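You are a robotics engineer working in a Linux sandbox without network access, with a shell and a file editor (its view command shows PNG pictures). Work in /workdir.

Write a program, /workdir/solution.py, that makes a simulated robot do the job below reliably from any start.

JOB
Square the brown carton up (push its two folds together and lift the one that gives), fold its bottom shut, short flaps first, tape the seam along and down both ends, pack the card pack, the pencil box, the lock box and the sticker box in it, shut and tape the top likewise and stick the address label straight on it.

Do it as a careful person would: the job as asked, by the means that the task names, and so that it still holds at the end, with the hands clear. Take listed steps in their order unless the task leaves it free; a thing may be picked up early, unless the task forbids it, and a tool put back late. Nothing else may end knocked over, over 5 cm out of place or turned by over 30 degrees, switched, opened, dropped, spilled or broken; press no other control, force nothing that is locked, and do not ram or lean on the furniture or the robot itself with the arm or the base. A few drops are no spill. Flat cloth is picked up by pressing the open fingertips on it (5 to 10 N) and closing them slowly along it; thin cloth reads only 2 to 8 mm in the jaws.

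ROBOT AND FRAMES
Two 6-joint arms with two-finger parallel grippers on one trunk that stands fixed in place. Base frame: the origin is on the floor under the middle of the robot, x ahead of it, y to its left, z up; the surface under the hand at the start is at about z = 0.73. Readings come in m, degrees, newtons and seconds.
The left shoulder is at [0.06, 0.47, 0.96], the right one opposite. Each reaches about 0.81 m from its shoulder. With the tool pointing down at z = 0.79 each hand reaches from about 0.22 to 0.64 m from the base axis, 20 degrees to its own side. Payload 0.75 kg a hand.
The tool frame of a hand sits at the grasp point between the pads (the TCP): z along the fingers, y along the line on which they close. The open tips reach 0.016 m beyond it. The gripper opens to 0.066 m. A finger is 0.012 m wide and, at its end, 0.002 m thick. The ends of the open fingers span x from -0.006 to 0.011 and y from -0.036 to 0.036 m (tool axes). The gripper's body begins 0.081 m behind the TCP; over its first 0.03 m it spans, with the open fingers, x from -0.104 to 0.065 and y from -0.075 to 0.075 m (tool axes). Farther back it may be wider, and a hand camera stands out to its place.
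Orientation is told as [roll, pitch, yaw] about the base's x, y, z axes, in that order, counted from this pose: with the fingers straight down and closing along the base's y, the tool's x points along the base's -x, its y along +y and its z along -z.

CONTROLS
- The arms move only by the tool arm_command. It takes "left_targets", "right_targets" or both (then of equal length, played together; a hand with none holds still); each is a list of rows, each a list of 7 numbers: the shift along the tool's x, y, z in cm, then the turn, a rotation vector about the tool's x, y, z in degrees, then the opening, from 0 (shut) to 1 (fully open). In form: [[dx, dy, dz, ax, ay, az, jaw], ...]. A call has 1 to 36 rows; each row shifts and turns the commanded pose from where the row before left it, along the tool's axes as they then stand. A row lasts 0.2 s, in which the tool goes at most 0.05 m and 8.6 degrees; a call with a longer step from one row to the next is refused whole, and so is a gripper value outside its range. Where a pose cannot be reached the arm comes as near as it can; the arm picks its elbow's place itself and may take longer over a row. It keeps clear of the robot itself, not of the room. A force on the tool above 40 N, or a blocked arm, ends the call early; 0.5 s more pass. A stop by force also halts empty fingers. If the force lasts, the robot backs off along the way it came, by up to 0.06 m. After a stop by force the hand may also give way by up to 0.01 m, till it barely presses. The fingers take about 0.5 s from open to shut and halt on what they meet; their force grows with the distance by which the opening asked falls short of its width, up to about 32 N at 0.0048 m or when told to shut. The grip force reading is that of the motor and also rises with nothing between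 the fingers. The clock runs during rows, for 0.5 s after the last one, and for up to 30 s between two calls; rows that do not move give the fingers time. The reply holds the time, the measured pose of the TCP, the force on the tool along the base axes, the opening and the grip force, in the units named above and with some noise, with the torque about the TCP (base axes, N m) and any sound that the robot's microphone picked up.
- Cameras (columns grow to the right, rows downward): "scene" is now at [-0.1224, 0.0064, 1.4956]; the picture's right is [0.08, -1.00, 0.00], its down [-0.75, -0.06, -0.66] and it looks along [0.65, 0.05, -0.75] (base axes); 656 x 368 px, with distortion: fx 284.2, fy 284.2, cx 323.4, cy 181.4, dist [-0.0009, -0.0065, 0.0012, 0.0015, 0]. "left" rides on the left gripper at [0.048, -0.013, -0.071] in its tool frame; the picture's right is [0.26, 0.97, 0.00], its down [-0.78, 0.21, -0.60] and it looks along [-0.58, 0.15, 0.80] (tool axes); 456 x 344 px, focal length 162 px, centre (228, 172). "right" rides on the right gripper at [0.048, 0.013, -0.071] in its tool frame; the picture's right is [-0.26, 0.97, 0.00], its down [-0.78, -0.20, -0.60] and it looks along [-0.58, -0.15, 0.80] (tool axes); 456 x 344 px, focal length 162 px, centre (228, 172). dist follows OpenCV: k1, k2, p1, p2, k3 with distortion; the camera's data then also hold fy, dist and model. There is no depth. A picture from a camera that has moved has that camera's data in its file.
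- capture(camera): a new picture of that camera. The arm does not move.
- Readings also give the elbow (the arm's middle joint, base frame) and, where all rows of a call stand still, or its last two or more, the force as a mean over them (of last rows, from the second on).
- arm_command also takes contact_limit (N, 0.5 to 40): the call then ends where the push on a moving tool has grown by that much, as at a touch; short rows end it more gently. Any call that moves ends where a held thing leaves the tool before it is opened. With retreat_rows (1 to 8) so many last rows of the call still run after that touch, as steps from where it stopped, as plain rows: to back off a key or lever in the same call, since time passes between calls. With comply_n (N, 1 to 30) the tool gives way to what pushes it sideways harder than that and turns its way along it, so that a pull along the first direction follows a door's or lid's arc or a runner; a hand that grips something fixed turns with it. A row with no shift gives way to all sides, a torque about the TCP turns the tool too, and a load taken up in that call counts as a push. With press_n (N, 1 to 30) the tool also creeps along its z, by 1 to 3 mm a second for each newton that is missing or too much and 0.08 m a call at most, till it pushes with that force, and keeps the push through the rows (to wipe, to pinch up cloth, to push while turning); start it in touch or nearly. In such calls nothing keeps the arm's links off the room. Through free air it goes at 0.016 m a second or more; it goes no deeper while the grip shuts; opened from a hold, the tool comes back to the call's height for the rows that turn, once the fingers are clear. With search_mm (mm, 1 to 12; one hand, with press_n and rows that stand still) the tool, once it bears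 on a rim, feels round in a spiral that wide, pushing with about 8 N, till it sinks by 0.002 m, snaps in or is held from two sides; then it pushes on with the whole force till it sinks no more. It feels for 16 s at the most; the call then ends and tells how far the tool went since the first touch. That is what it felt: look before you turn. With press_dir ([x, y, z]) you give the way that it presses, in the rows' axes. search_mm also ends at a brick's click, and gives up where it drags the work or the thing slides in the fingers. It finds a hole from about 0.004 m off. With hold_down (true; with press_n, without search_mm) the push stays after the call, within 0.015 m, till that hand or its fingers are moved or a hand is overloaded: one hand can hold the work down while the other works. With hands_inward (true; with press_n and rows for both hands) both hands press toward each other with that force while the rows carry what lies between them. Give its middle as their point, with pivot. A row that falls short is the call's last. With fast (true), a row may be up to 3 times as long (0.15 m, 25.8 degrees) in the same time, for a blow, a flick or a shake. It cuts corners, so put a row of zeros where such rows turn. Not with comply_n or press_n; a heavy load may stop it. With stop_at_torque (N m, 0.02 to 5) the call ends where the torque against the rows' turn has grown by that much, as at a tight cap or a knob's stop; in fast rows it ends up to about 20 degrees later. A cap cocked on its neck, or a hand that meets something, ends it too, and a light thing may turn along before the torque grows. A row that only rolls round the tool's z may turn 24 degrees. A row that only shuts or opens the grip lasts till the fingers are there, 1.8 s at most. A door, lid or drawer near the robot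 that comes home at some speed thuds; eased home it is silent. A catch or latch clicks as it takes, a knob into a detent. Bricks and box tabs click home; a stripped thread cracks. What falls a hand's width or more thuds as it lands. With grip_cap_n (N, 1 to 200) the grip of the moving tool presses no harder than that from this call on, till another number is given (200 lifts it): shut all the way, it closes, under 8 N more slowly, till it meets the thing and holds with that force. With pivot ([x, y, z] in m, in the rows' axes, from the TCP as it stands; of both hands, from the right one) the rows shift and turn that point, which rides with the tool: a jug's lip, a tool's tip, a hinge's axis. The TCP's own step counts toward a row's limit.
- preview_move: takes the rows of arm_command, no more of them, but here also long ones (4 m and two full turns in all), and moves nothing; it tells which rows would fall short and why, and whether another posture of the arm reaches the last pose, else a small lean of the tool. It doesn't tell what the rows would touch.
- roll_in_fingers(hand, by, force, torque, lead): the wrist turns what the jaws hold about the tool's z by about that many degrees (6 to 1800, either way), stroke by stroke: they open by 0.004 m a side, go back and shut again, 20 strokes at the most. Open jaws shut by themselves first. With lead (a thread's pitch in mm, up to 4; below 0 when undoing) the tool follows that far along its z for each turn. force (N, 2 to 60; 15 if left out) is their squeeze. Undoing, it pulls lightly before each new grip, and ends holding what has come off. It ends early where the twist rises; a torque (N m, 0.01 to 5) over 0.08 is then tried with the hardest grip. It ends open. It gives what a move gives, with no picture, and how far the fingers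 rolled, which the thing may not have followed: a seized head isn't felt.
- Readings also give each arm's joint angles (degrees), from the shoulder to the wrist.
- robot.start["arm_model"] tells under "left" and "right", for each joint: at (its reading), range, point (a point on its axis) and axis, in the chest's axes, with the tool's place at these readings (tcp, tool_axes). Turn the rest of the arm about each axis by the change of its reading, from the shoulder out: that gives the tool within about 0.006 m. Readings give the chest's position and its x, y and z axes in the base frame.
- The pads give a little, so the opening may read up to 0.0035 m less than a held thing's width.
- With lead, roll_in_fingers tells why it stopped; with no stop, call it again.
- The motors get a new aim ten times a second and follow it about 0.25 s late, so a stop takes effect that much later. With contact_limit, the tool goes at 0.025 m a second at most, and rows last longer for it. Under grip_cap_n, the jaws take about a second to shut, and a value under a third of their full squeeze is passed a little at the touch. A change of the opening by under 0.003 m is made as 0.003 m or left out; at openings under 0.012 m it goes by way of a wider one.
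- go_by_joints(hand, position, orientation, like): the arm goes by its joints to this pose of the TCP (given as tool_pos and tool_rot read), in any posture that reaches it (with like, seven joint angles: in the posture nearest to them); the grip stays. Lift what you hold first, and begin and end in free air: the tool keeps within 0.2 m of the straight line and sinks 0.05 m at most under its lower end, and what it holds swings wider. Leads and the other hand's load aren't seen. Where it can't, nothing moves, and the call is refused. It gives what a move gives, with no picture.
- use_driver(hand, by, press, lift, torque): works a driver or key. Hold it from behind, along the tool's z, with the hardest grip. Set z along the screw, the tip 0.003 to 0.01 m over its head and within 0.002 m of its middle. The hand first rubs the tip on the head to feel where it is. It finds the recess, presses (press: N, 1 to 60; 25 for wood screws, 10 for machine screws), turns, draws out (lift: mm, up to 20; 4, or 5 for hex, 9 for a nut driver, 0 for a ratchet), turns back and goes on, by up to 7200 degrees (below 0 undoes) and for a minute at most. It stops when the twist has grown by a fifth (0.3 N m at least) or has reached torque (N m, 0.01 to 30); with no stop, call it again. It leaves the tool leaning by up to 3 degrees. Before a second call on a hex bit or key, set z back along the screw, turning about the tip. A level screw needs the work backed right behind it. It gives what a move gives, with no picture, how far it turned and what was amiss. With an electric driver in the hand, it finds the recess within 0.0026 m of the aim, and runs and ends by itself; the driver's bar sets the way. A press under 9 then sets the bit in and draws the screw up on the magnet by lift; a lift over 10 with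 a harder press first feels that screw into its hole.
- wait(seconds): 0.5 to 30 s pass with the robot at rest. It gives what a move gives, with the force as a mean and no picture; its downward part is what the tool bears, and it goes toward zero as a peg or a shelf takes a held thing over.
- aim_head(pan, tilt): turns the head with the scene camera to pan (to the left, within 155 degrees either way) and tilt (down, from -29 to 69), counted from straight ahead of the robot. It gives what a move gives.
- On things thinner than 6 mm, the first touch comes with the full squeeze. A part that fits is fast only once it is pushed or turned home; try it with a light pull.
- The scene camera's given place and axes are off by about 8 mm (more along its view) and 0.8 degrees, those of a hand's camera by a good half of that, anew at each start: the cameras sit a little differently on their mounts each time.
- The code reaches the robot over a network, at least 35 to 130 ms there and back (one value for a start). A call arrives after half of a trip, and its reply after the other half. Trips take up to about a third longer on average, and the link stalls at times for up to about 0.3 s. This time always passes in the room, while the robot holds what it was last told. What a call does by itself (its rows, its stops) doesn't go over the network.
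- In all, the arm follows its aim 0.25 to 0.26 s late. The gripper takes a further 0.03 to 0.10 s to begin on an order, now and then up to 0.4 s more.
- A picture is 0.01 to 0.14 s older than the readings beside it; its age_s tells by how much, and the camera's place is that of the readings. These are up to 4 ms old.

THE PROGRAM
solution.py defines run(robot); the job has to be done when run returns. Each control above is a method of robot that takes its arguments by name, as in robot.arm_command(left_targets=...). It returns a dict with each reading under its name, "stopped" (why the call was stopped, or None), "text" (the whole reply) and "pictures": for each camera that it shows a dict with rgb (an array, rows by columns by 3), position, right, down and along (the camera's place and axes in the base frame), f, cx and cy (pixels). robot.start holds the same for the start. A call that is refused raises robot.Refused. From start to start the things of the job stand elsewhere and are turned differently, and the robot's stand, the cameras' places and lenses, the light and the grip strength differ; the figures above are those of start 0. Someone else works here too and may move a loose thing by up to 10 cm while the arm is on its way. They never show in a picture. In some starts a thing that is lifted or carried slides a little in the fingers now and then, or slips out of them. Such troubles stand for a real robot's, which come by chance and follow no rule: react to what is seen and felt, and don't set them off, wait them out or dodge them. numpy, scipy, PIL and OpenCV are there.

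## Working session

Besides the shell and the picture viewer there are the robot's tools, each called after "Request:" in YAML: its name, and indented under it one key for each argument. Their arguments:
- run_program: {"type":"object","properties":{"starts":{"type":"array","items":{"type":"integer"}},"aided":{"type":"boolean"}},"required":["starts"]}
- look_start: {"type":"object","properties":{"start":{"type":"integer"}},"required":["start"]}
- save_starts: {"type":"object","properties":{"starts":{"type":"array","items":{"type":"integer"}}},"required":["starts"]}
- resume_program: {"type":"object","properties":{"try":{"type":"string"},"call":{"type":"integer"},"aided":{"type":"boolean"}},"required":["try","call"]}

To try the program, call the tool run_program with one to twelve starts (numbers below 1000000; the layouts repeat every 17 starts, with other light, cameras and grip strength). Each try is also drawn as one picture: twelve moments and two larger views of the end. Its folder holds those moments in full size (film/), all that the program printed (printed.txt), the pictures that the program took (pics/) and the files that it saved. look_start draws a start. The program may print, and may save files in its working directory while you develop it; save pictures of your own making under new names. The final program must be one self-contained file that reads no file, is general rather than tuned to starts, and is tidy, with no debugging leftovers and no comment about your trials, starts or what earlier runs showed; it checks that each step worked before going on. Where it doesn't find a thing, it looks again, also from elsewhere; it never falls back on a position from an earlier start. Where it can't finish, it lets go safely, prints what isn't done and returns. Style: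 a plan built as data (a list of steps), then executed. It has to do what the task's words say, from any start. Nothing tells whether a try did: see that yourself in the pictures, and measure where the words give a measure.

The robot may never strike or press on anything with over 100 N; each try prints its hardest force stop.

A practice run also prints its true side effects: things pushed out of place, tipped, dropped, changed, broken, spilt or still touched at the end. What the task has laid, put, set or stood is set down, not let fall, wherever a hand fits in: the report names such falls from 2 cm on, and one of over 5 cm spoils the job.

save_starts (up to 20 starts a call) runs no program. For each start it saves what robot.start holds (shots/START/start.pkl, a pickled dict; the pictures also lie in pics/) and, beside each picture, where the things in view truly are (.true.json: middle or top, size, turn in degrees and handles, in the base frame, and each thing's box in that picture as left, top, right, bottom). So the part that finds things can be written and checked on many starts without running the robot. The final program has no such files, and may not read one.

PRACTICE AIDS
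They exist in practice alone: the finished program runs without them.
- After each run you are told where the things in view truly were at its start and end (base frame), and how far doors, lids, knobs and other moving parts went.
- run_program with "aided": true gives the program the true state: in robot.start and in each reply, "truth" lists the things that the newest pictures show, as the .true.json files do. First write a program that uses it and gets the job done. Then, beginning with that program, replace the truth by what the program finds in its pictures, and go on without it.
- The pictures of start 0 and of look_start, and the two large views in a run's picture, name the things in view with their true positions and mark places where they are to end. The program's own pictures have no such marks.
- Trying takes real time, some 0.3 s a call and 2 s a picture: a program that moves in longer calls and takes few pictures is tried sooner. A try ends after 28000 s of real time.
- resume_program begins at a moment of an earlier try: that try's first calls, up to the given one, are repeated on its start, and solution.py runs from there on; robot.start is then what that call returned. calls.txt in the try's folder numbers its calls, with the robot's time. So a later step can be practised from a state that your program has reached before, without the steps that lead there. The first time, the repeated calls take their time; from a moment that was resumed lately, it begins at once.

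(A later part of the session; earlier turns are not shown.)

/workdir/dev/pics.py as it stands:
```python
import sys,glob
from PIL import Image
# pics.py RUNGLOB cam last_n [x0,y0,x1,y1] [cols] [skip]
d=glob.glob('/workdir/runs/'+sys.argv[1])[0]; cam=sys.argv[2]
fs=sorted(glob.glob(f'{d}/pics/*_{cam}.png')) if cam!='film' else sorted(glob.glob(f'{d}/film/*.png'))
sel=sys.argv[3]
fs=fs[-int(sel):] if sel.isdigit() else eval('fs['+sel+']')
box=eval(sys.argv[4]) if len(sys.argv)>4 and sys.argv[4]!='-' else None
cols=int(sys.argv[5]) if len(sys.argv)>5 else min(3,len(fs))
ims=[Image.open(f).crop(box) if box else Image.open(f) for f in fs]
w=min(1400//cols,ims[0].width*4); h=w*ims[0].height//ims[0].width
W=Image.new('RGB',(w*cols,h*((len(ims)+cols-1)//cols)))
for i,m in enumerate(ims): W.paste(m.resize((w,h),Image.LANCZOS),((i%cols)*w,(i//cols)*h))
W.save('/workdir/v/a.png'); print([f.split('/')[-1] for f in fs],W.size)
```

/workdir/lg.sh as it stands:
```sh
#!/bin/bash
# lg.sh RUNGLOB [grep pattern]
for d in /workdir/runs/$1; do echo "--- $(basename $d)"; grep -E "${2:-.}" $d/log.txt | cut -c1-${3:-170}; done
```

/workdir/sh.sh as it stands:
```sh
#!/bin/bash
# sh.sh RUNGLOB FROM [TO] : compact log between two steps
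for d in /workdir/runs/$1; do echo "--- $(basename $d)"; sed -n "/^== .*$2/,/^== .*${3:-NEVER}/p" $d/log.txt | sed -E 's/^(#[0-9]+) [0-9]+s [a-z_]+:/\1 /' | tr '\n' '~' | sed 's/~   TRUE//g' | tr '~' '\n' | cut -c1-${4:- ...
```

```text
truly, at the end (base frame, m): brown carton middle [0.409, -0.041, 0.777], turned -35.0 degrees; address label middle [0.387, -0.08, 0.825], turned -125.0 degrees; brown carton back top flap middle [0.348, -0.14, 0.823], turned to 90.3 degrees (shut 90.0, open 0.0); brown carton right top flap middle [0.423, -0.146, 0.819], turned to 90.0 degrees (shut 90.0, open 0.0); brown carton back wall middle [0.327, -0.171, 0.777], turned to 92.6 degrees (shut 90.0, open 0.0); brown carton right wall middle [0.456, -0.167, 0.777], turned to 87.4 degrees (shut 90.0, open 0.0); brown carton front top flap middle [0.387, -0.072, 0.823], turned to 90.3 degrees (shut 90.0, open 0.0); brown carton left top flap middle [0.312, -0.066, 0.819], turned to 90.0 degrees (shut 90.0, open 0.0); red tape gun middle [0.455, -0.575, 0.759], turned 11.0 degrees; brown carton left wall middle [0.28, -0.045, 0.777], turned to 87.4 degrees (shut 90.0, open 0.0)
truly, parts that move: brown carton left bottom flap turns from 90 (shut) to 0 (open) degrees: 0 at the start, -0.9 to 110.1 on the way, 89.7 at the end; brown carton front bottom flap turns from 90 (shut) to 0 (open) degrees: 0 at the start, -13 to 90.3 on the way, 90 at the end; brown carton left wall turns from 90 (shut) to 0 (open) degrees: 2 at the start, 2 to 135 on the way, 87.4 at the end; brown carton back bottom flap turns from 90 (shut) to 0 (open) degrees: 0 at the start, -13.1 to 90.3 on the way, 90 at the end; brown carton left top flap turns from 90 (shut) to 0 (open) degrees: 0 at the start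, -1.6 to 112.1 on the way, 90 at the end; brown carton back wall turns from 90 (shut) to 0 (open) degrees: 178 at the start, 45 to 178 on the way, 92.6 at the end; brown carton front top flap turns from 90 (shut) to 0 (open) degrees: 0 at the start, -59.7 to 90.3 on the way, 90.3 at the end; brown carton back top flap turns from 90 (shut) to 0 (open) degrees: 0 at the start, -54.9 to 90.3 on the way, 90.3 at the end

start 74: the program ran to its end; ended at 934 s after 543 calls; force stops 0; side effects: none; picture: runs/128_start74/film.png
truly, at the start (base frame, m): card pack middle [0.413, 0.239, 0.742], turned 15.0 degrees; brown carton inside top [0.474, -0.18, 0.808], turned -103.0 degrees; pencil box middle [0.509, 0.035, 0.739], turned -113.0 degrees; lock box middle [0.508, 0.134, 0.746], turned 0.0 degrees; sticker box middle [0.314, 0.01, 0.744], turned -122.0 degrees; address label middle [0.601, 0.111, 0.806], turned -60.0 degrees; brown carton front bottom flap middle [0.431, -0.17, 0.732], turned to 0.0 degrees (shut 90.0, open 0.0); brown carton left bottom flap middle [0.442, -0.142, 0.738], turned to 0.0 degrees (shut 90.0, open 0.0); brown carton back bottom flap middle [0.397, -0.316, 0.741], turned to 0.0 degrees (shut 90.0, open 0.0); brown carton left wall middle [0.52, -0.16, 0.738], turned to 2.0 degrees (shut 90.0, open 0.0); brown carton back wall middle [0.478, -0.335, 0.741], turned to 178.0 degrees (shut 90.0, open 0.0); brown carton left top flap middle [0.597, -0.179, 0.738], turned to 0.0 degrees (shut 90.0, open 0.0); brown carton front top flap middle [0.594, -0.209, 0.732], turned to 0.0 degrees (shut 90.0, open 0.0); brown carton back top flap middle [0.56, -0.355, 0.741], turned to 0.0 degrees (shut 90.0, open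 0.0); label feeder middle [0.647, 0.138, 0.767], turned -60.0 degrees; carton leaflet middle [0.744, -0.262, 0.863], turned -97.0 degrees
truly, at the end (base frame, m): brown carton middle [0.407, -0.032, 0.777], turned -35.0 degrees; address label middle [0.39, -0.069, 0.825], turned -124.0 degrees; brown carton back top flap middle [0.347, -0.131, 0.823], turned to 90.2 degrees (shut 90.0, open 0.0); brown carton right top flap middle [0.422, -0.138, 0.819], turned to 90.0 degrees (shut 90.0, open 0.0); brown carton back wall middle [0.325, -0.163, 0.777], turned to 92.6 degrees (shut 90.0, open 0.0); brown carton right wall middle [0.454, -0.158, 0.777], turned to 87.4 degrees (shut 90.0, open 0.0); brown carton front top flap middle [0.385, -0.064, 0.823], turned to 90.3 degrees (shut 90.0, open 0.0); brown carton left top flap middle [0.31, -0.057, 0.819], turned to 90.0 degrees (shut 90.0, open 0.0); red tape gun middle [0.482, -0.609, 0.759], turned 12.0 degrees; brown carton left wall middle [0.278, -0.037, 0.777], turned to 87.4 degrees (shut 90.0, open 0.0); label feeder middle [0.647, 0.138, 0.767], turned -59.0 degrees; carton leaflet middle [0.744, -0.262, 0.863], turned -97.0 degrees
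truly, parts that move: brown carton front bottom flap turns from 90 (shut) to 0 (open) degrees: 0 at the start, -12.8 to 90.3 on the way, 90 at the end; brown carton left bottom flap turns from 90 (shut) to 0 (open) degrees: 0 at the start, -2.4 to 111.8 on the way, 89.7 at the end; brown carton back bottom flap turns from 90 (shut) to 0 (open) degrees: 0 at the start, -12.8 to 90.3 on the way, 90 at the end; brown carton left wall turns from 90 (shut) to 0 (open) degrees: 2 at the start, 2 to 135 on the way, 87.4 at the end; brown carton back wall turns from 90 (shut) to 0 (open) degrees: 178 at the start, 45 to 178 on the way, 92.6 at the end; brown carton left top flap turns from 90 (shut) to 0 (open) degrees: 0 at the start, -2.1 to 112 on the way, 90 at the end; brown carton front top flap turns from 90 (shut) to 0 (open) degrees: 0 at the start, -63.7 to 90.3 on the way, 90.3 at the end; brown carton back top flap turns from 90 (shut) to 0 (open) degrees: 0 at the start, -57.6 to 90.3 on the way, 90.2 at the end

start 75: the program ran to its end; ended at 978 s after 576 calls; force stops 2, the hardest at 49 N; side effects: none; picture: runs/128_start75/film.png
truly, at the start (base frame, m): brown carton middle [0.437, -0.225, 0.732], turned -90.0 degrees; card pack middle [0.388, -0.025, 0.742], turned -67.0 degrees; brown carton inside top [0.397, -0.225, 0.808], turned -90.0 degrees; pencil box middle [0.51, -0.033, 0.739], turned 86.0 degrees; lock box middle [0.345, 0.16, 0.746], turned -77.0 degrees; sticker box middle [0.44, 0.176, 0.744], turned -127.0 degrees; address label middle [0.58, 0.01, 0.806], turned -90.0 degrees; brown carton back wall middle [0.437, -0.375, 0.741], turned to 178.0 degrees (shut 90.0, open 0.0); brown carton back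 bottom flap middle [0.353, -0.375, 0.741], turned to 0.0 degrees (shut 90.0, open 0.0); brown carton left wall middle [0.437, -0.195, 0.738], turned to 2.0 degrees (shut 90.0, open 0.0); brown carton front bottom flap middle [0.353, -0.225, 0.732], turned to 0.0 degrees (shut 90.0, open 0.0); brown carton back top flap middle [0.521, -0.375, 0.741], turned to 0.0 degrees (shut 90.0, open 0.0); brown carton left bottom flap middle [0.357, -0.195, 0.738], turned to 0.0 degrees (shut 90.0, open 0.0); brown carton front top flap middle [0.521, -0.225, 0.732], turned to 0.0 degrees (shut 90.0, open 0.0); brown carton left top flap middle [0.517, -0.195, 0.738], turned to 0.0 degrees (shut 90.0, open 0.0); label feeder middle [0.633, 0.01, 0.767], turned -90.0 degrees
truly, at the end (base frame, m): brown carton middle [0.396, -0.031, 0.777], turned -33.0 degrees; address label middle [0.369, -0.07, 0.825], turned -125.0 degrees; brown carton back top flap middle [0.339, -0.131, 0.823], turned to 90.2 degrees (shut 90.0, open 0.0); brown carton right top flap middle [0.414, -0.136, 0.819], turned to 90.0 degrees (shut 90.0, open 0.0); brown carton back wall middle [0.318, -0.163, 0.777], turned to 92.6 degrees (shut 90.0, open 0.0); brown carton right wall middle [0.446, -0.155, 0.777], turned to 87.4 degrees (shut 90.0, open 0.0); brown carton front top flap middle [0.375, -0.063, 0.823], turned to 90.3 degrees (shut 90.0, open 0.0); brown carton left top flap middle [0.3, -0.059, 0.819], turned to 90.0 degrees (shut 90.0, open 0.0); red tape gun middle [0.458, -0.625, 0.759], turned 11.0 degrees; brown carton left wall middle [0.267, -0.039, 0.777], turned to 87.4 degrees (shut 90.0, open 0.0)
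truly, parts that move: brown carton back wall turns from 90 (shut) to 0 (open) degrees: 178 at the start, 45 to 178 on the way, 92.6 at the end; brown carton back bottom flap turns from 90 (shut) to 0 (open) degrees: 0 at the start, -11.9 to 90.3 on the way, 90 at the end; brown carton left wall turns from 90 (shut) to 0 (open) degrees: 2 at the start, 2 to 135 on the way, 87.4 at the end; brown carton front bottom flap turns from 90 (shut) to 0 (open) degrees: 0 at the start, -13.7 to 90.3 on the way, 90 at the end; brown carton back top flap turns from 90 (shut) to 0 (open) degrees: 0 at the start, -48.2 to 90.3 on the way, 90.2 at the end; brown carton left bottom flap turns from 90 (shut) to 0 (open) degrees: 0 at the start, -2 to 104 on the way, 89.7 at the end; brown carton front top flap turns from 90 (shut) to 0 (open) degrees: 0 at the start, -54.1 to 90.3 on the way, 90.3 at the end; brown carton left top flap turns from 90 (shut) to 0 (open) degrees: 0 at the start, -3.3 to 111 on the way, 90 at the end
```

```bash
cd /workdir; ./lg.sh '128_*' 'Trouble|Not done|job is done|Traceback|STOP' 150
```

```text
--- 128_start55
Trouble in the step 'bring the flat carton into reach': the flat is nowhere to be seen
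Trouble in the step 'bring the flat carton into reach': the flat is nowhere to be seen
Trouble in the step 'bring the flat carton into reach': the flat is nowhere to be seen
Trouble in the step 'bring the flat carton into reach': the flat is nowhere to be seen
Not done: bring the flat carton into reach; square the carton up; stand it bottom up; fold the bottom's short flaps; fold the bottom's long flaps; tak
--- 128_start61
Trouble in the step 'square the carton up': the fingers have slipped off the folds
Trouble in the step 'square the carton up': the fingers have slipped off the folds
   STOP stopped in row 6 (left hand): the force on the tool passed its limit at 40 N (the readings are from after the 
The job is done.
--- 128_start64
The job is done.
--- 128_start66
The job is done.
--- 128_start67
The job is done.
--- 128_start68
The job is done.
--- 128_start69
   STOP stopped in row 1 (left hand): the force on the tool passed its limit at 40 N (the readings are from after the 
   STOP stopped in row 13 (right hand): the held thing left the tool; the commanded pose is now the measured one
Trouble in the step 'tape the top': what the right hand carried has slipped out of its fingers
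Trouble in the step 'tape the top': the carton has given way under the roller
Trouble in the step 'tape the top': the tape gun does not sit in the hand as it should
Trouble in the step 'tape the top': the tape gun does not sit in the hand as it should
Not done: tape the top; put the gun away; check the top's strip; take the label; stick the label on; rub the label down
--- 128_start70
The job is done.
--- 128_start71
The job is done.
--- 128_start73
The job is done.
--- 128_start74
Trouble in the step 'make room': no free way for the left hand to [0.433 0.026 0.816]
The job is done.
--- 128_start75
   STOP stopped in row 4 (right hand): the force on the tool passed its limit at 49 N (the readings are from after the
Trouble in the step 'make room': a hand met something on its way
   STOP stopped in row 1 (left hand): the force on the tool passed its limit at 42 N (the readings are from after the 
The job is done.
```

```bash
cd /workdir && ./sh.sh '128_start55' 'bring the flat' NEVER 140 | head -24; sed -n '/^def slide_flat/,/^def feel/p' src/72_erect.py; python3 dev/pics.py '128_start55' scene 'slice(3,9)' '(200,100,520,320)' 3
```

```text
--- 128_start55
== 56 [3] bring the flat carton into reach
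#60 travel r 397,-215,793 e 2,-1,1 F -4,-3,1 g 66.0 | 
#61 move r 326,-201,759 e 15,2,11 F 8,1,12 g 66.0 | 
#62 move r 321,-201,805 e 0,-1,-2 F -0,0,-4 g 66.0 | 
#66 travel r 401,-199,791 e -1,-0,-1 F -4,-2,2 g 66.0 | 
#67 move r 324,-200,759 e 15,4,11 F 9,3,11 g 65.3 | 
#68 move r 318,-199,804 e -0,0,-3 F -0,-0,-4 g 66.0 | 
#72 travel l 347,360,994 e 0,-0,-0 F 4,-2,0 g 65.8 | r 348,-363,994 e 2,-2,-0 F 5,2,0 g 66.0 | 
#76 travel r 406,-194,794 e 0,1,2 F -4,-4,2 g 66.0 | 
#77 move r 324,-218,747 e 15,-13,-0 F 12,-3,-2 g 65.0 | 
#78 move r 320,-200,805 e 0,-0,-2 F 0,-0,-4 g 66.0 | thud
#82 travel l 345,361,993 e -2,1,-1 F 2,-1,-0 g 65.8 | r 349,-362,996 e 2,-2,2 F 4,2,1 g 66.0 | 
#86 travel l 287,106,1002 e -1,1,1 F -2,5,-1 g 65.8 | r 424,-229,891 e 1,0,1 F -5,-2,1 g 66.0 | 
#90 travel l 420,68,958 e -0,1,0 F -6,3,-1 g 65.8 | r 285,-154,985 e -2,-1,0 F 2,5,0 g 66.0 | 
#95 travel l 287,73,974 e -1,-1,-1 F 3,-4,0 g 65.8 | r 464,-273,901 e -0,-2,1 F -6,-1,1 g 66.0 | 
Trouble in the step 'bring the flat carton into reach': the flat is nowhere to be seen at trouble 
#100 move l 287,73,974 e -1,0,-0 F 3,-4,0 g 65.8 | r 465,-274,902 e 1,-1,0 F -2,0,-0 g 66.0 | 
#101 move l 273,88,1029 e -1,-0,-0 F 1,-0,-4 g 65.8 | r 471,-293,952 e -0,-1,-4 F -0,1,-4 g 66.0 | 
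#102 travel l 347,361,993 e -0,0,-1 F 1,-2,2 g 65.8 | 
#103 travel r 347,-361,993 e -0,-0,-1 F 4,2,1 g 66.0 |  recovered 
== 104 [3] bring the flat carton into reach
#108 travel l 346,361,991 e -1,1,-2 F -0,-1,0 g 65.8 | r 346,-362,993 e -1,-1,-1 F 4,1,-0 g 66.0 | 
#112 travel r 534,-279,791 e -1,2,-1 F -7,-3,1 g 66.0 | 
def slide_flat(job):
    """Draws the flat carton under the fingertips to where both hands can get at its folds."""
    hands = job.hands
    if job.carton:
        if find([hands.view(name) for name in ("scene", *SIDE)], "flat", job.carton.spot) is None:
            return
        job.carton = None
        del hands.room["carton"]
    least = lambda spot: min(value for name, value in job.room_at(SKETCHES["popping"], spot).items() if name not in ITEMS)
    for _ in range(5):
        flat, goal = job.look_for("flat", *SIDE), job.chosen["popping"]
        if least(flat) > min(0.008, least(goal) - 0.004):
            job.chosen["popping"] = flat
            return
        turning = abs(goal[2] - flat[2]) > 6
        way = [mix(on_table(flat), on_table(goal if turning else [*goal[:2], flat[2]]), share) for share in np.linspace(0, 1, 7)]
        push = lambda grip, k: 3 * unit((way[-1] @ grip - way[0] @ grip)[:3, 3]) * (k > 0) - 8 * Z
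        aims = lambda hand, grip: [pressing(hand, place @ grip, push(grip, k)) for k, place in enumerate(way)]
        grips = {}
        for hand in SIDE if turning else ["right"]:
            ys = {"left": (0.06, 0.02), "right": (-0.17, -0.2) if turning else (-0.09, -0.13, -0.17)}[hand]
            options = [tip([x, y, 0.011], Rz(turn) @ DOWN) for y in ys for x in (0, -0.08, 0.08) for turn in END[hand] * np.arange(0, -181, -45)]
            room = lambda grip: hands.clearance(hand, [raised(way[0] @ grip, 0.035), *(raised(aim, 0.03) for aim in aims(hand, grip))], 1, ["flat"])
            grips[hand] = max(options, key=lambda grip: min(0.03, room(grip)))
        hands.travel({hand: raised(way[0] @ grip, 0.035) for hand, grip in grips.items()}, {hand: 1 for hand in grips})
        hands.move({hand: aims(hand, grip) for hand, grip in grips.items()}, step=0.01, turn=3, jolts=1)
        hands.move({hand: raised(way[-1] @ grip, 0.05) for hand, grip in grips.items()}, step=0.02)
        job.note("flat", spot_of(way[-1]))
    raise Trouble("the flat carton would not slide into reach")


def squeezing(flat, angle, roll, leans, force):
    """The aims for a squeeze. The left arm is wound up by 14 N at most; beyond that the right one pushes it back."""
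    (left, left_push), (right, right_push) = opening(flat, angle, roll, leans, force).values()
    aim = pressing("left", left, left_push * min(1, 14 / max(force, 1)), TIP_CORNER)
    give = (aim - pressing("left", left, left_push, TIP_CORNER))[:3, 3] @ flat[:3, 1] * flat[:3, 1]
    return {"left": aim, "right": pressing("right", shifted(right, give), right_push, TIP_CORNER)}


def square_up(job):
    """Pushes the folds together, lifts the right one, and bends the creases on past square so that they stay open."""
    hands, end = job.hands, on_table(job.chosen["opening"])
    spot, gape = (job.carton.spot, job.carton.skew + 90) if job.carton else (job.spots["flat"], 0)
    if gape > 50:
        return
    flat, levels = on_table(spot) @ T(-FOLD_GAP * Y), {hand: 0.0 for hand in SIDE}
    posture = lambda angle, force: np.array([angle, 0, *FOLD_LEANS.values(), force])
    folds = opening(on_table(spot), gape, 0, FOLD_LEANS.values(), 0)
    beside = lambda z: {hand: shifted(pose, flat[:3, :3] @ [0, END[hand] * FOLD_GAP, z]) for hand, (pose, _) in folds.items()}
    span = lambda: np.linalg.norm(np.subtract(*(app(hands.at(hand), TIP_CORNER) for hand in SIDE)))

    def squeeze(start, stage, count, movers=SIDE):
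        stages = [start + (stage - start) * share for share in shares(count)]
        places = [mix(flat, end, np.interp(angle, (35, 70), (0, 1)) if start[0] < 70 else 1) for angle, *_ in stages]
        aims = [squeezing(place, angle, roll, leans, force) for place, (angle, roll, *leans, force) in zip(places, stages)]
        hands.move({hand: [raised(aim[hand], levels[hand]) for aim in aims] for hand in movers}, step=0.008, turn=4, jolts=1)
        return stage

    def feel_table():
        for z in np.arange(0.003, -0.008, -0.002):
            hands.move({"left": beside(-0.005)["left"], "right": beside(z)["right"]}, step=0.004, jolts=1)
            levels.update({hand: hands.tips(hand)[2] - app(pose, 0.016 * Z)[2] - 0.0005 for hand, pose in beside(0).items()})
            if levels["right"] > z + 0.0015:
                break
        if max(levels.values()) > 0.007:
            raise Trouble("a finger has come down on the carton")

    def pop(stage):
        stage = squeeze(stage, posture(5, 12), 3)
        shut = span()
        for push in (posture(16, 17), np.r_[OPENING[0, :4], 18], np.r_[OPENING[0, :4], 22]):
            stage = squeeze(stage, push, 4)
            if span() < 0.325:
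                raise Trouble("the fingers have slipped off the folds")
            if span() < shut - 0.007 and stage[0] > 30:
                return stage
        squeeze(stage, posture(3, 3), 6)
        raise Trouble("the carton would not give")

    hands.travel(beside(0.04), {hand: 0.7 for hand in SIDE})
    if not gape and spot_fit([hands.view("scene")], "flat", spot, (0.003, 0.003, 1)).score < 0.45:
        raise Trouble("the carton is not where it was")
    job.note("flat", None)
    job.note_carton(Carton(spot, gape - 88, OPEN, ON_FLAPS, True))
    job.maybe = [job.carton._replace(skew=skew) for skew in (-75, -60, -45, -25)]
    hands.move(beside(0.008), step=0.012)
    hands.settle(*SIDE)
    if not gape:
        feel_table()
    hands.move({hand: raised(pose, levels[hand]) for hand, pose in beside(0).items()})
    stage = squeeze(posture(gape, 0), posture(gape, 8), 3, ["left"])
    stage = stage if gape else pop(stage)
    for next_stage in OPENING[int(gape > 35):]:
        stage = squeeze(stage, next_stage, 1 + int(abs(next_stage[0] - stage[0]) / 6))
    resting = opening(end, 62, 0, (50, 0), 0)
    hands.move({"left": [shifted(resting["left"][0], end[:3, :3] @ [0, 0.015, 0.004])], "right": resting["right"][0]}, step=0.01)
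    hands.move({"left": raised(hands.aim["left"], 0.05), "right": shifted(resting["right"][0], [0, -0.03, 0.04])}, step=0.02)
    job.note_carton(spot=job.chosen["opening"], skew=LYING_SKEW)
    hands.rest()
    if not job.see_carton(*SIDE, skew=8) or job.carton.skew < -40:
        raise Trouble("the carton has not stayed open")


def stand_up(job):
    """Lifts the open carton by its upper bottom flap, which swings it upright, and stands it on its top flaps."""
    hands, tube = job.hands, job.carton
    if not tube.lying:
        return
    standing = Carton(spot_of(on_table(job.chosen["working"]) @ STANDING), LYING_SKEW, OPEN, ON_FLAPS)
    job.maybe = [tube, standing]
    pinch = place_of(tube) @ roof_pinch(tube.skew)
    before = shifted(raised(pinch, -0.024), on_table(tube.spot)[:3, :3] @ [-0.03, 0, 0])
    hands.travel({"right": raised(before, 0.06)}, {"right": 1})
    job.confirm_carton()
    hands.move({"right": [before, raised(pinch, -0.024)]}, step=0.012)
    hands.play({"right": [raised(pinch, z) for z in (-0.02, -0.016, -0.01, -0.005, 0, 0)]}, {"right": 0}, grip_cap_n=200)
    if not 0.001 < hands.gap("right") < 0.008:
        raise Trouble("the carton's flap is not between the fingers")
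    end = place_of(standing) @ roof_pinch(LYING_SKEW, 0)
    way = [T([*mix(pinch, end, along)[:2, 3], height], Rz(aside) @ mix(pinch, end, turned)[:3, :3]) for along, height, turned, aside in LIFT]
    hands.move({"right": way}, step=0.015, turn=5)
    hands.move({"right": pressing("right", end, -3 * Z)}, step=0.005)
    hands.grip({"right": 0.6})
    hands.move({"right": backed(end, 0.06)}, step=0.02)
    job.note_carton(standing)
    hands.rest("right")
    if not job.see_carton(*SIDE, shift=0.015, skew=10):
        raise Trouble("the carton does not stand upright")
    job.maybe = []


['035_scene.png', '051_scene.png', '070_scene.png', '077_scene.png', '084_scene.png', '088_scene.png'] (1398, 640)
```

View /workdir/v/a.png

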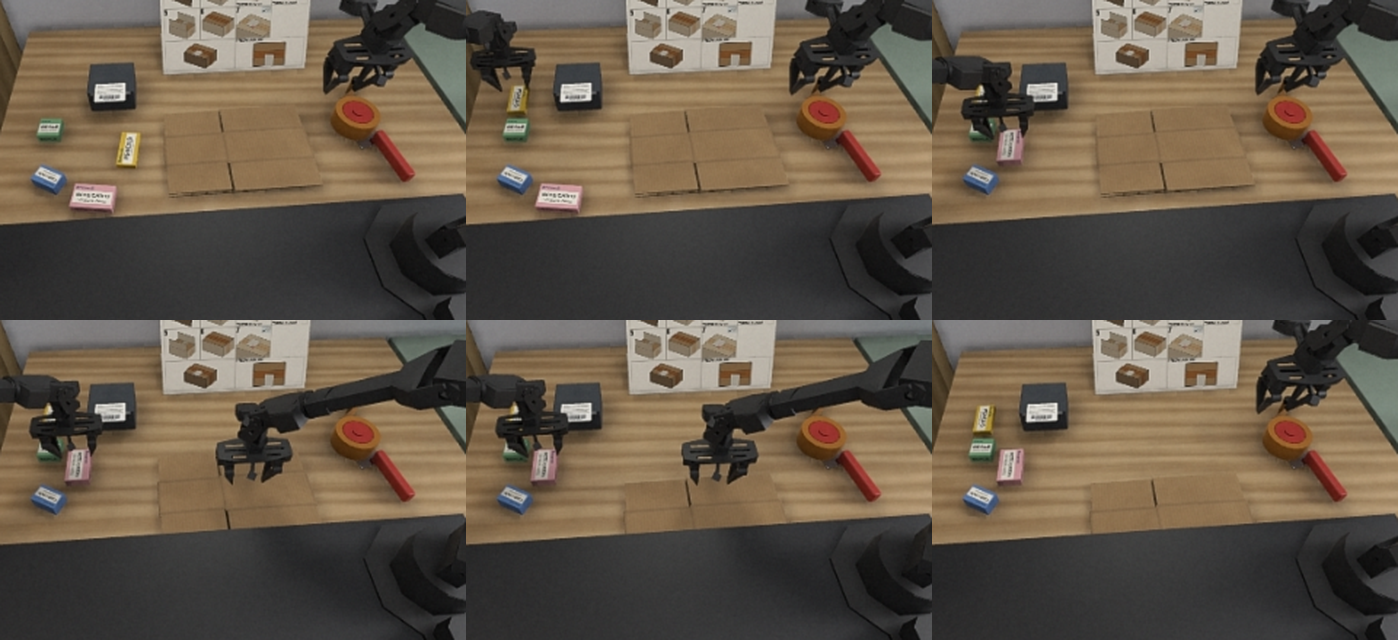

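```bash
cd /workdir && wc -l src/*.py && cat src/72_erect.py
```

```text
   144 src/10_geometry.py
    90 src/20_arm.py
   249 src/30_vision.py
   272 src/40_things.py
    55 src/45_carton.py
   312 src/50_hands.py
    49 src/55_survey.py
    96 src/60_holds.py
    70 src/62_sketches.py
   155 src/65_job.py
   210 src/70_boxes.py
   147 src/72_erect.py
   145 src/74_fold.py
   212 src/76_tape.py
    96 src/77_turn.py
   116 src/80_label.py
    90 src/90_plan.py
  2508 total
# ---------------------------------------------------------------- opening the carton and standing it up

FOLD_GAP = 0.012
LIFT = ((0.05, 0.97, 0.13, -10), (0.12, 1.01, 0.45, -14), (0.3, 1.045, 0.8, -7), (0.75, 1.02, 1.0, 0), (1, 0.985, 1.03, 0))


def choose_spots(job):
    """Where the flat carton is squeezed, where it opens, where it is shut and taped, and where it is packed."""
    flat = job.spots["flat"]
    job.choose("opening", np.arange(0.39, 0.47, 0.02), np.arange(-0.24, -0.07, 0.02), (-10, 0, 10), lambda spot: 0.01 * spot[1])
    job.choose("working", np.arange(0.37, 0.44, 0.01), np.arange(-0.13, -0.04, 0.015), (45, 50, 55, 60))
    job.choose("packing", np.arange(0.34, 0.43, 0.01), np.arange(-0.04, 0.05, 0.01), (-31, -24, -17))
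    job.choose("popping", flat[0] + np.arange(-7, 5) * 0.015, flat[1] + np.arange(-5, 9) * 0.015, (flat[2], -20, 0),
               lambda spot: 0.03 * np.linalg.norm((spot - flat)[:2]) + 0.008 * (spot[2] != flat[2]))


def slide_flat(job):
    """Draws the flat carton under the fingertips to where both hands can get at its folds."""
    hands = job.hands
    if job.carton:
        if find([hands.view(name) for name in ("scene", *SIDE)], "flat", job.carton.spot) is None:
            return
        job.carton = None
        del hands.room["carton"]
    least = lambda spot: min(value for name, value in job.room_at(SKETCHES["popping"], spot).items() if name not in ITEMS)
    for _ in range(5):
        flat, goal = job.look_for("flat", *SIDE), job.chosen["popping"]
        if least(flat) > min(0.008, least(goal) - 0.004):
            job.chosen["popping"] = flat
            return
        turning = abs(goal[2] - flat[2]) > 6
        way = [mix(on_table(flat), on_table(goal if turning else [*goal[:2], flat[2]]), share) for share in np.linspace(0, 1, 7)]
        push = lambda grip, k: 3 * unit((way[-1] @ grip - way[0] @ grip)[:3, 3]) * (k > 0) - 8 * Z
        aims = lambda hand, grip: [pressing(hand, place @ grip, push(grip, k)) for k, place in enumerate(way)]
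        grips = {}
        for hand in SIDE if turning else ["right"]:
            ys = {"left": (0.06, 0.02), "right": (-0.17, -0.2) if turning else (-0.09, -0.13, -0.17)}[hand]
            options = [tip([x, y, 0.011], Rz(turn) @ DOWN) for y in ys for x in (0, -0.08, 0.08) for turn in END[hand] * np.arange(0, -181, -45)]
            room = lambda grip: hands.clearance(hand, [raised(way[0] @ grip, 0.035), *(raised(aim, 0.03) for aim in aims(hand, grip))], 1, ["flat"])
            grips[hand] = max(options, key=lambda grip: min(0.03, room(grip)))
        hands.travel({hand: raised(way[0] @ grip, 0.035) for hand, grip in grips.items()}, {hand: 1 for hand in grips})
        hands.move({hand: aims(hand, grip) for hand, grip in grips.items()}, step=0.01, turn=3, jolts=1)
        hands.move({hand: raised(way[-1] @ grip, 0.05) for hand, grip in grips.items()}, step=0.02)
        job.note("flat", spot_of(way[-1]))
    raise Trouble("the flat carton would not slide into reach")


def squeezing(flat, angle, roll, leans, force):
    """The aims for a squeeze. The left arm is wound up by 14 N at most; beyond that the right one pushes it back."""
    (left, left_push), (right, right_push) = opening(flat, angle, roll, leans, force).values()
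    aim = pressing("left", left, left_push * min(1, 14 / max(force, 1)), TIP_CORNER)
    give = (aim - pressing("left", left, left_push, TIP_CORNER))[:3, 3] @ flat[:3, 1] * flat[:3, 1]
    return {"left": aim, "right": pressing("right", shifted(right, give), right_push, TIP_CORNER)}


def square_up(job):
    """Pushes the folds together, lifts the right one, and bends the creases on past square so that they stay open."""
    hands, end = job.hands, on_table(job.chosen["opening"])
    spot, gape = (job.carton.spot, job.carton.skew + 90) if job.carton else (job.spots["flat"], 0)
    if gape > 50:
        return
    flat, levels = on_table(spot) @ T(-FOLD_GAP * Y), {hand: 0.0 for hand in SIDE}
    posture = lambda angle, force: np.array([angle, 0, *FOLD_LEANS.values(), force])
    folds = opening(on_table(spot), gape, 0, FOLD_LEANS.values(), 0)
    beside = lambda z: {hand: shifted(pose, flat[:3, :3] @ [0, END[hand] * FOLD_GAP, z]) for hand, (pose, _) in folds.items()}
    span = lambda: np.linalg.norm(np.subtract(*(app(hands.at(hand), TIP_CORNER) for hand in SIDE)))

    def squeeze(start, stage, count, movers=SIDE):
        stages = [start + (stage - start) * share for share in shares(count)]
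        places = [mix(flat, end, np.interp(angle, (35, 70), (0, 1)) if start[0] < 70 else 1) for angle, *_ in stages]
        aims = [squeezing(place, angle, roll, leans, force) for place, (angle, roll, *leans, force) in zip(places, stages)]
        hands.move({hand: [raised(aim[hand], levels[hand]) for aim in aims] for hand in movers}, step=0.008, turn=4, jolts=1)
        return stage

    def feel_table():
        for z in np.arange(0.003, -0.008, -0.002):
            hands.move({"left": beside(-0.005)["left"], "right": beside(z)["right"]}, step=0.004, jolts=1)
            levels.update({hand: hands.tips(hand)[2] - app(pose, 0.016 * Z)[2] - 0.0005 for hand, pose in beside(0).items()})
            if levels["right"] > z + 0.0015:
                break
        if max(levels.values()) > 0.007:
            raise Trouble("a finger has come down on the carton")

    def pop(stage):
        stage = squeeze(stage, posture(5, 12), 3)
        shut = span()
        for push in (posture(16, 17), np.r_[OPENING[0, :4], 18], np.r_[OPENING[0, :4], 22]):
            stage = squeeze(stage, push, 4)
            if span() < 0.325:
                raise Trouble("the fingers have slipped off the folds")
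            if span() < shut - 0.007 and stage[0] > 30:
                return stage
        squeeze(stage, posture(3, 3), 6)
        raise Trouble("the carton would not give")

    hands.travel(beside(0.04), {hand: 0.7 for hand in SIDE})
    if not gape and spot_fit([hands.view("scene")], "flat", spot, (0.003, 0.003, 1)).score < 0.45:
        raise Trouble("the carton is not where it was")
    job.note("flat", None)
    job.note_carton(Carton(spot, gape - 88, OPEN, ON_FLAPS, True))
    job.maybe = [job.carton._replace(skew=skew) for skew in (-75, -60, -45, -25)]
    hands.move(beside(0.008), step=0.012)
    hands.settle(*SIDE)
    if not gape:
        feel_table()
    hands.move({hand: raised(pose, levels[hand]) for hand, pose in beside(0).items()})
    stage = squeeze(posture(gape, 0), posture(gape, 8), 3, ["left"])
    stage = stage if gape else pop(stage)
    for next_stage in OPENING[int(gape > 35):]:
        stage = squeeze(stage, next_stage, 1 + int(abs(next_stage[0] - stage[0]) / 6))
    resting = opening(end, 62, 0, (50, 0), 0)
    hands.move({"left": [shifted(resting["left"][0], end[:3, :3] @ [0, 0.015, 0.004])], "right": resting["right"][0]}, step=0.01)
    hands.move({"left": raised(hands.aim["left"], 0.05), "right": shifted(resting["right"][0], [0, -0.03, 0.04])}, step=0.02)
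    job.note_carton(spot=job.chosen["opening"], skew=LYING_SKEW)
    hands.rest()
    if not job.see_carton(*SIDE, skew=8) or job.carton.skew < -40:
        raise Trouble("the carton has not stayed open")


def stand_up(job):
    """Lifts the open carton by its upper bottom flap, which swings it upright, and stands it on its top flaps."""
    hands, tube = job.hands, job.carton
    if not tube.lying:
        return
    standing = Carton(spot_of(on_table(job.chosen["working"]) @ STANDING), LYING_SKEW, OPEN, ON_FLAPS)
    job.maybe = [tube, standing]
    pinch = place_of(tube) @ roof_pinch(tube.skew)
    before = shifted(raised(pinch, -0.024), on_table(tube.spot)[:3, :3] @ [-0.03, 0, 0])
    hands.travel({"right": raised(before, 0.06)}, {"right": 1})
    job.confirm_carton()
    hands.move({"right": [before, raised(pinch, -0.024)]}, step=0.012)
    hands.play({"right": [raised(pinch, z) for z in (-0.02, -0.016, -0.01, -0.005, 0, 0)]}, {"right": 0}, grip_cap_n=200)
    if not 0.001 < hands.gap("right") < 0.008:
        raise Trouble("the carton's flap is not between the fingers")
    end = place_of(standing) @ roof_pinch(LYING_SKEW, 0)
    way = [T([*mix(pinch, end, along)[:2, 3], height], Rz(aside) @ mix(pinch, end, turned)[:3, :3]) for along, height, turned, aside in LIFT]
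    hands.move({"right": way}, step=0.015, turn=5)
    hands.move({"right": pressing("right", end, -3 * Z)}, step=0.005)
    hands.grip({"right": 0.6})
    hands.move({"right": backed(end, 0.06)}, step=0.02)
    job.note_carton(standing)
    hands.rest("right")
    if not job.see_carton(*SIDE, shift=0.015, skew=10):
        raise Trouble("the carton does not stand upright")
    job.maybe = []
```

```bash
cd /workdir && cat src/90_plan.py src/65_job.py
```

```text
# ---------------------------------------------------------------- the plan

Step = namedtuple("Step", "name action back", defaults=(0,))  # after a trouble the work goes on from so many steps back
PLAN = [
    Step("look over the table", survey),
    Step("choose where to work", choose_spots),
    Step("make room", make_room),
    Step("bring the flat carton into reach", slide_flat),
    Step("square the carton up", square_up, 1),
    Step("stand it bottom up", stand_up),
    Step("fold the bottom's short flaps", fold_short_flaps),
    Step("fold the bottom's long flaps", fold_long_flaps, 1),
    Step("take the tape gun", take_gun),
    Step("tape the bottom", tape),
    Step("put the gun back", put_gun_back),
    Step("check the bottom's strip", check_tape, 3),
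    Step("keep the room free", make_room),
    Step("turn the carton over", turn_over),
    Step("spread its long flaps", spread_flaps),
    *(Step("pack the " + name, partial(pack, name=name)) for name in ITEMS),
    Step("fold the top's short flaps", fold_short_flaps),
    Step("fold the top's long flaps", fold_long_flaps, 1),
    Step("take the tape gun again", take_gun),
    Step("tape the top", tape),
    Step("put the gun away", put_gun_back),
    Step("check the top's strip", check_tape, 3),
    Step("take the label", take_label),
    Step("stick the label on", stick_label, 1),
    Step("rub the label down", rub_label),
]
TRIES = 4


def come_clear(job):
    """A box in a hand goes back to its place. The empty hands draw back, but for a left hand that keeps the flaps shut or has the label."""
    hands = job.hands
    if job.carried and hands.load[job.carried[0]].weight:
        with suppress(Trouble, hands.robot.Refused):
            put_down(job, *job.carried)
    engaged = {"left": job.held_shut or job.label_yaw is not None, "right": False}
    free = [hand for hand in SIDE if not hands.load[hand].weight and not engaged[hand]]
    busy = [hand for hand in free if apart(hands.at(hand), pose_at(hand, REST[hand]))[0] > 0.03]
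    if busy:
        with suppress(Trouble, hands.robot.Refused):
            hands.move({hand: hands.at(hand) for hand in busy}, {hand: max(hands.jaw[hand], 0.4) for hand in busy}, hold=2)
            steep = {hand: abs(hands.at(hand)[2, 2]) for hand in busy}
            hands.move({hand: hands.hovering(hand, backed(hands.at(hand), 0.04 * steep[hand]), 0.07 - 0.05 * steep[hand]) for hand in busy}, step=0.012)
    for hand in busy:
        with suppress(Trouble, hands.robot.Refused):
            hands.rest(hand)


def recover(job):
    come_clear(job)
    if job.carton and not job.held_shut:
        with suppress(Trouble):
            job.find_carton(*job.maybe)


def carry_out(job, at=0):
    """Works through the plan; gives the steps that are not done."""
    troubles = [0] * len(PLAN)
    while at < len(PLAN):
        try:
            PLAN[at].action(job)
            at += 1
        except Exception as trouble:
            print(f"Trouble in the step '{PLAN[at].name}': {trouble}")
            troubles[at] += 1
            if troubles[at] == TRIES:
                break
            recover(job)
            at -= PLAN[at].back
    return PLAN[at:]


def let_go(job):
    """Leaves the table with empty hands."""
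    if job.gun_home is not None and job.hands.load["right"].weight == GUN_WEIGHT:
        with suppress(Trouble, job.hands.robot.Refused):
            put_gun_back(job)
    job.held_shut = False
    come_clear(job)


def run(robot):
    job = Job(robot)
    undone = carry_out(job)
    let_go(job)
    print("Not done: " + "; ".join(step.name for step in undone) if undone else "The job is done.")
# ---------------------------------------------------------------- what is known of the table

THINGS = ("flat", "gun", "feeder", *ITEMS)
UNSEEN = {"things": [(on_table([0.45, 0, 0]), (0.56, 1.4, 0.08))], "leaflet": [(on_table([0.7, -0.2, 0]), (0.22, 0.6, 0.3))]}


class Job:
    def __init__(self, robot):
        self.hands = Hands(robot)
        self.hands.room = dict(UNSEEN)
        self.spots, self.chosen = {}, {}
        self.creased = self.held_shut = self.taped = False  # how far the carton's upper side has got
        self.maybe = []  # the states in which a trouble may leave the carton
        self.table = self.carton = self.carried = self.gun_home = self.gun_hold = self.label_yaw = None

    def note(self, name, spot):
        """Takes down where a thing lies; None when it has left the table."""
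        if spot is None:
            self.spots.pop(name, None)
            self.hands.room.pop(name, None)
        else:
            self.spots[name], self.hands.room[name] = np.array(spot, float), boxes_of(name, spot)

    def note_carton(self, carton=None, **changes):
        self.carton = (carton or self.carton)._replace(**changes)
        self.hands.room["carton"] = [carton_box(self.carton)]

    def outlooks(self, *free):
        """Sets of views: from where the cameras are, then with the free hands at other places."""
        yield [self.hands.view(name) for name in ("scene", *free)]
        for k in (None, 1, 3, 5):
            try:
                self.hands.travel({hand: pose_at(hand, REST[hand] if k is None else SURVEY[hand][k]) for hand in free})
            except Trouble:
                continue
            yield [self.hands.view(name) for name in ("scene", *free)]

    def look_for(self, name, *free):
        """A thing that turns up far from where it was has to be seen there twice."""
        last = self.spots.get(name)
        expected = [] if last is None else [(last, 0.14)]
        for views in self.outlooks(*free):
            spot = find(views, name, last)
            if spot is not None:
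                if any(np.linalg.norm((spot - other)[:2]) < within for other, within in expected):
                    self.note(name, spot)
                    return spot
                expected.append((spot, 0.025))
        raise Trouble(f"the {name} is nowhere to be seen")

    def sight(self, hand, name):
        """The place in which a hand will meet a thing, as its camera sees it from close by. A box may have tumbled onto another side."""
        view, spot, item = self.hands.view(hand), self.spots[name], ITEMS.get(name)
        fit = lambda shape, turn=0: Fit([view], lambda values: shape(values[:3]), [*spot[:2], spot[2] + turn, 0], (0.008, 0.008, 4, 0.005),
                                        lambda values: [raised(view.place, values[3])])
        merit = lambda fit: fit.score * (fit.seen + 2) / max(fit.seen + 0.5, 6)
        best = fit(partial(shape_of, name))
        for size, turn in itertools.product(item.ways_to_lie(), range(0, 180, 15)) if item and merit(best) < 0.8 else ():
            other = fit(lambda spot: box_shape(on_table(spot), size), turn)
            if merit(other) > max(0.83, merit(best)):
                best, item.size = other, size
        if merit(best) < 0.65:
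            return on_table(self.look_for(name, hand))
        self.note(name, best.values[:3])
        return raised(on_table(best.values[:3]), -best.values[3])

    def see_carton(self, *cameras, **doubts):
        return self.fit_carton([self.hands.view(name) for name in ("scene", *cameras)], **doubts)

    def fit_carton(self, views, **doubts):
        """Makes the carton's last state more exact; False if it isn't there."""
        score, carton = carton_fit(views, self.carton, **doubts)
        if score > 0.4:
            self.note_carton(carton)
        return score > 0.4

    def confirm_carton(self):
        """For the moment before a touch: the carton may have been moved while the hands were on their way."""
        if carton_fit([self.hands.view("scene")], self.carton, 0.004, 2, 4)[0] < 0.4:
            raise Trouble("the carton is not where it was")

    def find_carton(self, *states):
        """Looks for the carton all round where it was, in its last state or one of these."""
        views = [self.hands.view(name) for name in ("scene", *SIDE)]
        steps = np.arange(-5, 6) * 0.035
        guesses = [state._replace(spot=np.add(state.spot, move)) for state in (self.carton, *states)
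                   for move in itertools.product(steps, steps, range(-60, 61, 20))]
        far = lambda carton: np.linalg.norm((carton.spot - self.carton.spot) / (1, 1, 500))
        guesses.sort(key=lambda carton: 0.4 * far(carton) - views[0].share(views[0].smooth, panels_of(carton)))
        fittest = lambda fits: max(fits, key=lambda fit: fit[0])
        fits = [carton_fit(views[:1], carton, 0.016, 5, 12) for carton in (self.carton, *states, *guesses[:50])]
        best = fittest(carton_fit(views, carton, 0.006, 4, 8) for _, carton in sorted(fits, key=lambda fit: -fit[0])[:6])
        for state, move in itertools.product((self.carton, *states), ((0, 0), (0.04, 0), (-0.04, 0), (0, 0.04), (0, -0.04))):
            best = fittest([best, carton_fit(views, state._replace(spot=best[1].spot + [*move, 0]), 0.016, 5, 12)])
        for flap, angle in itertools.product((0, 2, 1, 3), (-25, 0, 25, 50, 70)):
            score, bent = carton_fit(views, best[1]._replace(flaps=np.where(np.arange(4) == flap, angle, best[1].flaps)), 0.004, 2, 8)
            best = (score, bent) if score > best[0] + 0.03 else best
        if best[0] < 0.45:
            raise Trouble("the carton is nowhere to be seen")
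        self.note_carton(best[1]._replace(flaps=SHUT) if self.taped else best[1])

    def on_top(self, points):
        """How far points keep inside the table's edge."""
        return (app(inv(self.table), points)[:, :2] * [1, -1]).min()

    def room_at(self, drawn, spot):
        """The room that a sketch laid at a spot leaves to each thing and to the robot's own limits."""
        place = on_table(spot)
        points = app(place, drawn.points)
        room = {name: min(box_distance(points, *box).min() for box in self.hands.room[name]) for name in self.spots if name != "flat"}
        room["reach"] = 0.003 * min(self.hands.spare(hand, place @ pose) for hand, pose in drawn.poses)
        room["robot"] = min(off_the_robot(hand_points(place @ pose, 1)) for _, pose in drawn.poses) + 0.012
        room["table"] = self.on_top(app(place, drawn.feet))
        return room

    def merit(self, drawn, spot):
        """Up to 2 cm of room counts; a box that has to be moved aside costs a little."""
        room = self.room_at(drawn, spot)
        fixed = np.minimum([value for name, value in room.items() if name not in ITEMS], 0.02)
        return fixed.min() + 0.1 * fixed.sum() - 0.0015 * sum(room.get(name, 1) < 0.012 for name in ITEMS)

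    def choose(self, stage, xs, ys, turns, cost=lambda spot: 0):
        spots = map(np.array, itertools.product(xs, ys, turns))
        self.chosen[stage] = max(spots, key=lambda spot: self.merit(SKETCHES[stage], spot) - cost(spot))

    def reserved(self):
        """Points that the coming stages will take up, down at the small boxes' height."""
        coming = self.chosen if not self.carton or self.carton.lying else ("working", "packing")
        places = [(on_table(self.chosen[stage]), SKETCHES[stage]) for stage in coming]
        if "flat" in self.spots:
            places.append((mix(on_table(self.spots["flat"]), on_table(self.chosen["popping"]), 0.5), sketch([], [box_points(FLAT_MIDDLE, FLAT_SIZE)], None)))
        return np.vstack([app(place, drawn.points[drawn.points[:, 2] < 0.055]) for place, drawn in places])


def survey(job):
    """Finds all things, and tunes the arms and cameras to them."""
    hands = job.hands
    hands.call("aim_head", pan=-6, tilt=50)
    hands.rest()
    views = [hands.view("scene")]
    for stations in zip(*SURVEY.values()):
        hands.travel({hand: pose_at(hand, joints) for hand, joints in zip(SIDE, stations)})
        views += [hands.view(hand) for hand in SIDE]
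    spots = {name: spot for name in THINGS for spot in [find(views[:1], name)] if spot is not None}
    spots = tune(hands, views, spots)
    job.table = find_table(views[0])
    spots.update(feeder=find(views[:1], "feeder"), leaflet=find_leaflet(views[0]))
    for name in THINGS:
        if spots.get(name) is None:
            spots[name] = job.look_for(name, *SIDE)
    hands.room = {"leaflet": UNSEEN["leaflet"]} if spots["leaflet"] is None else {}
    for name, spot in spots.items():
        job.note(name, spot)
```

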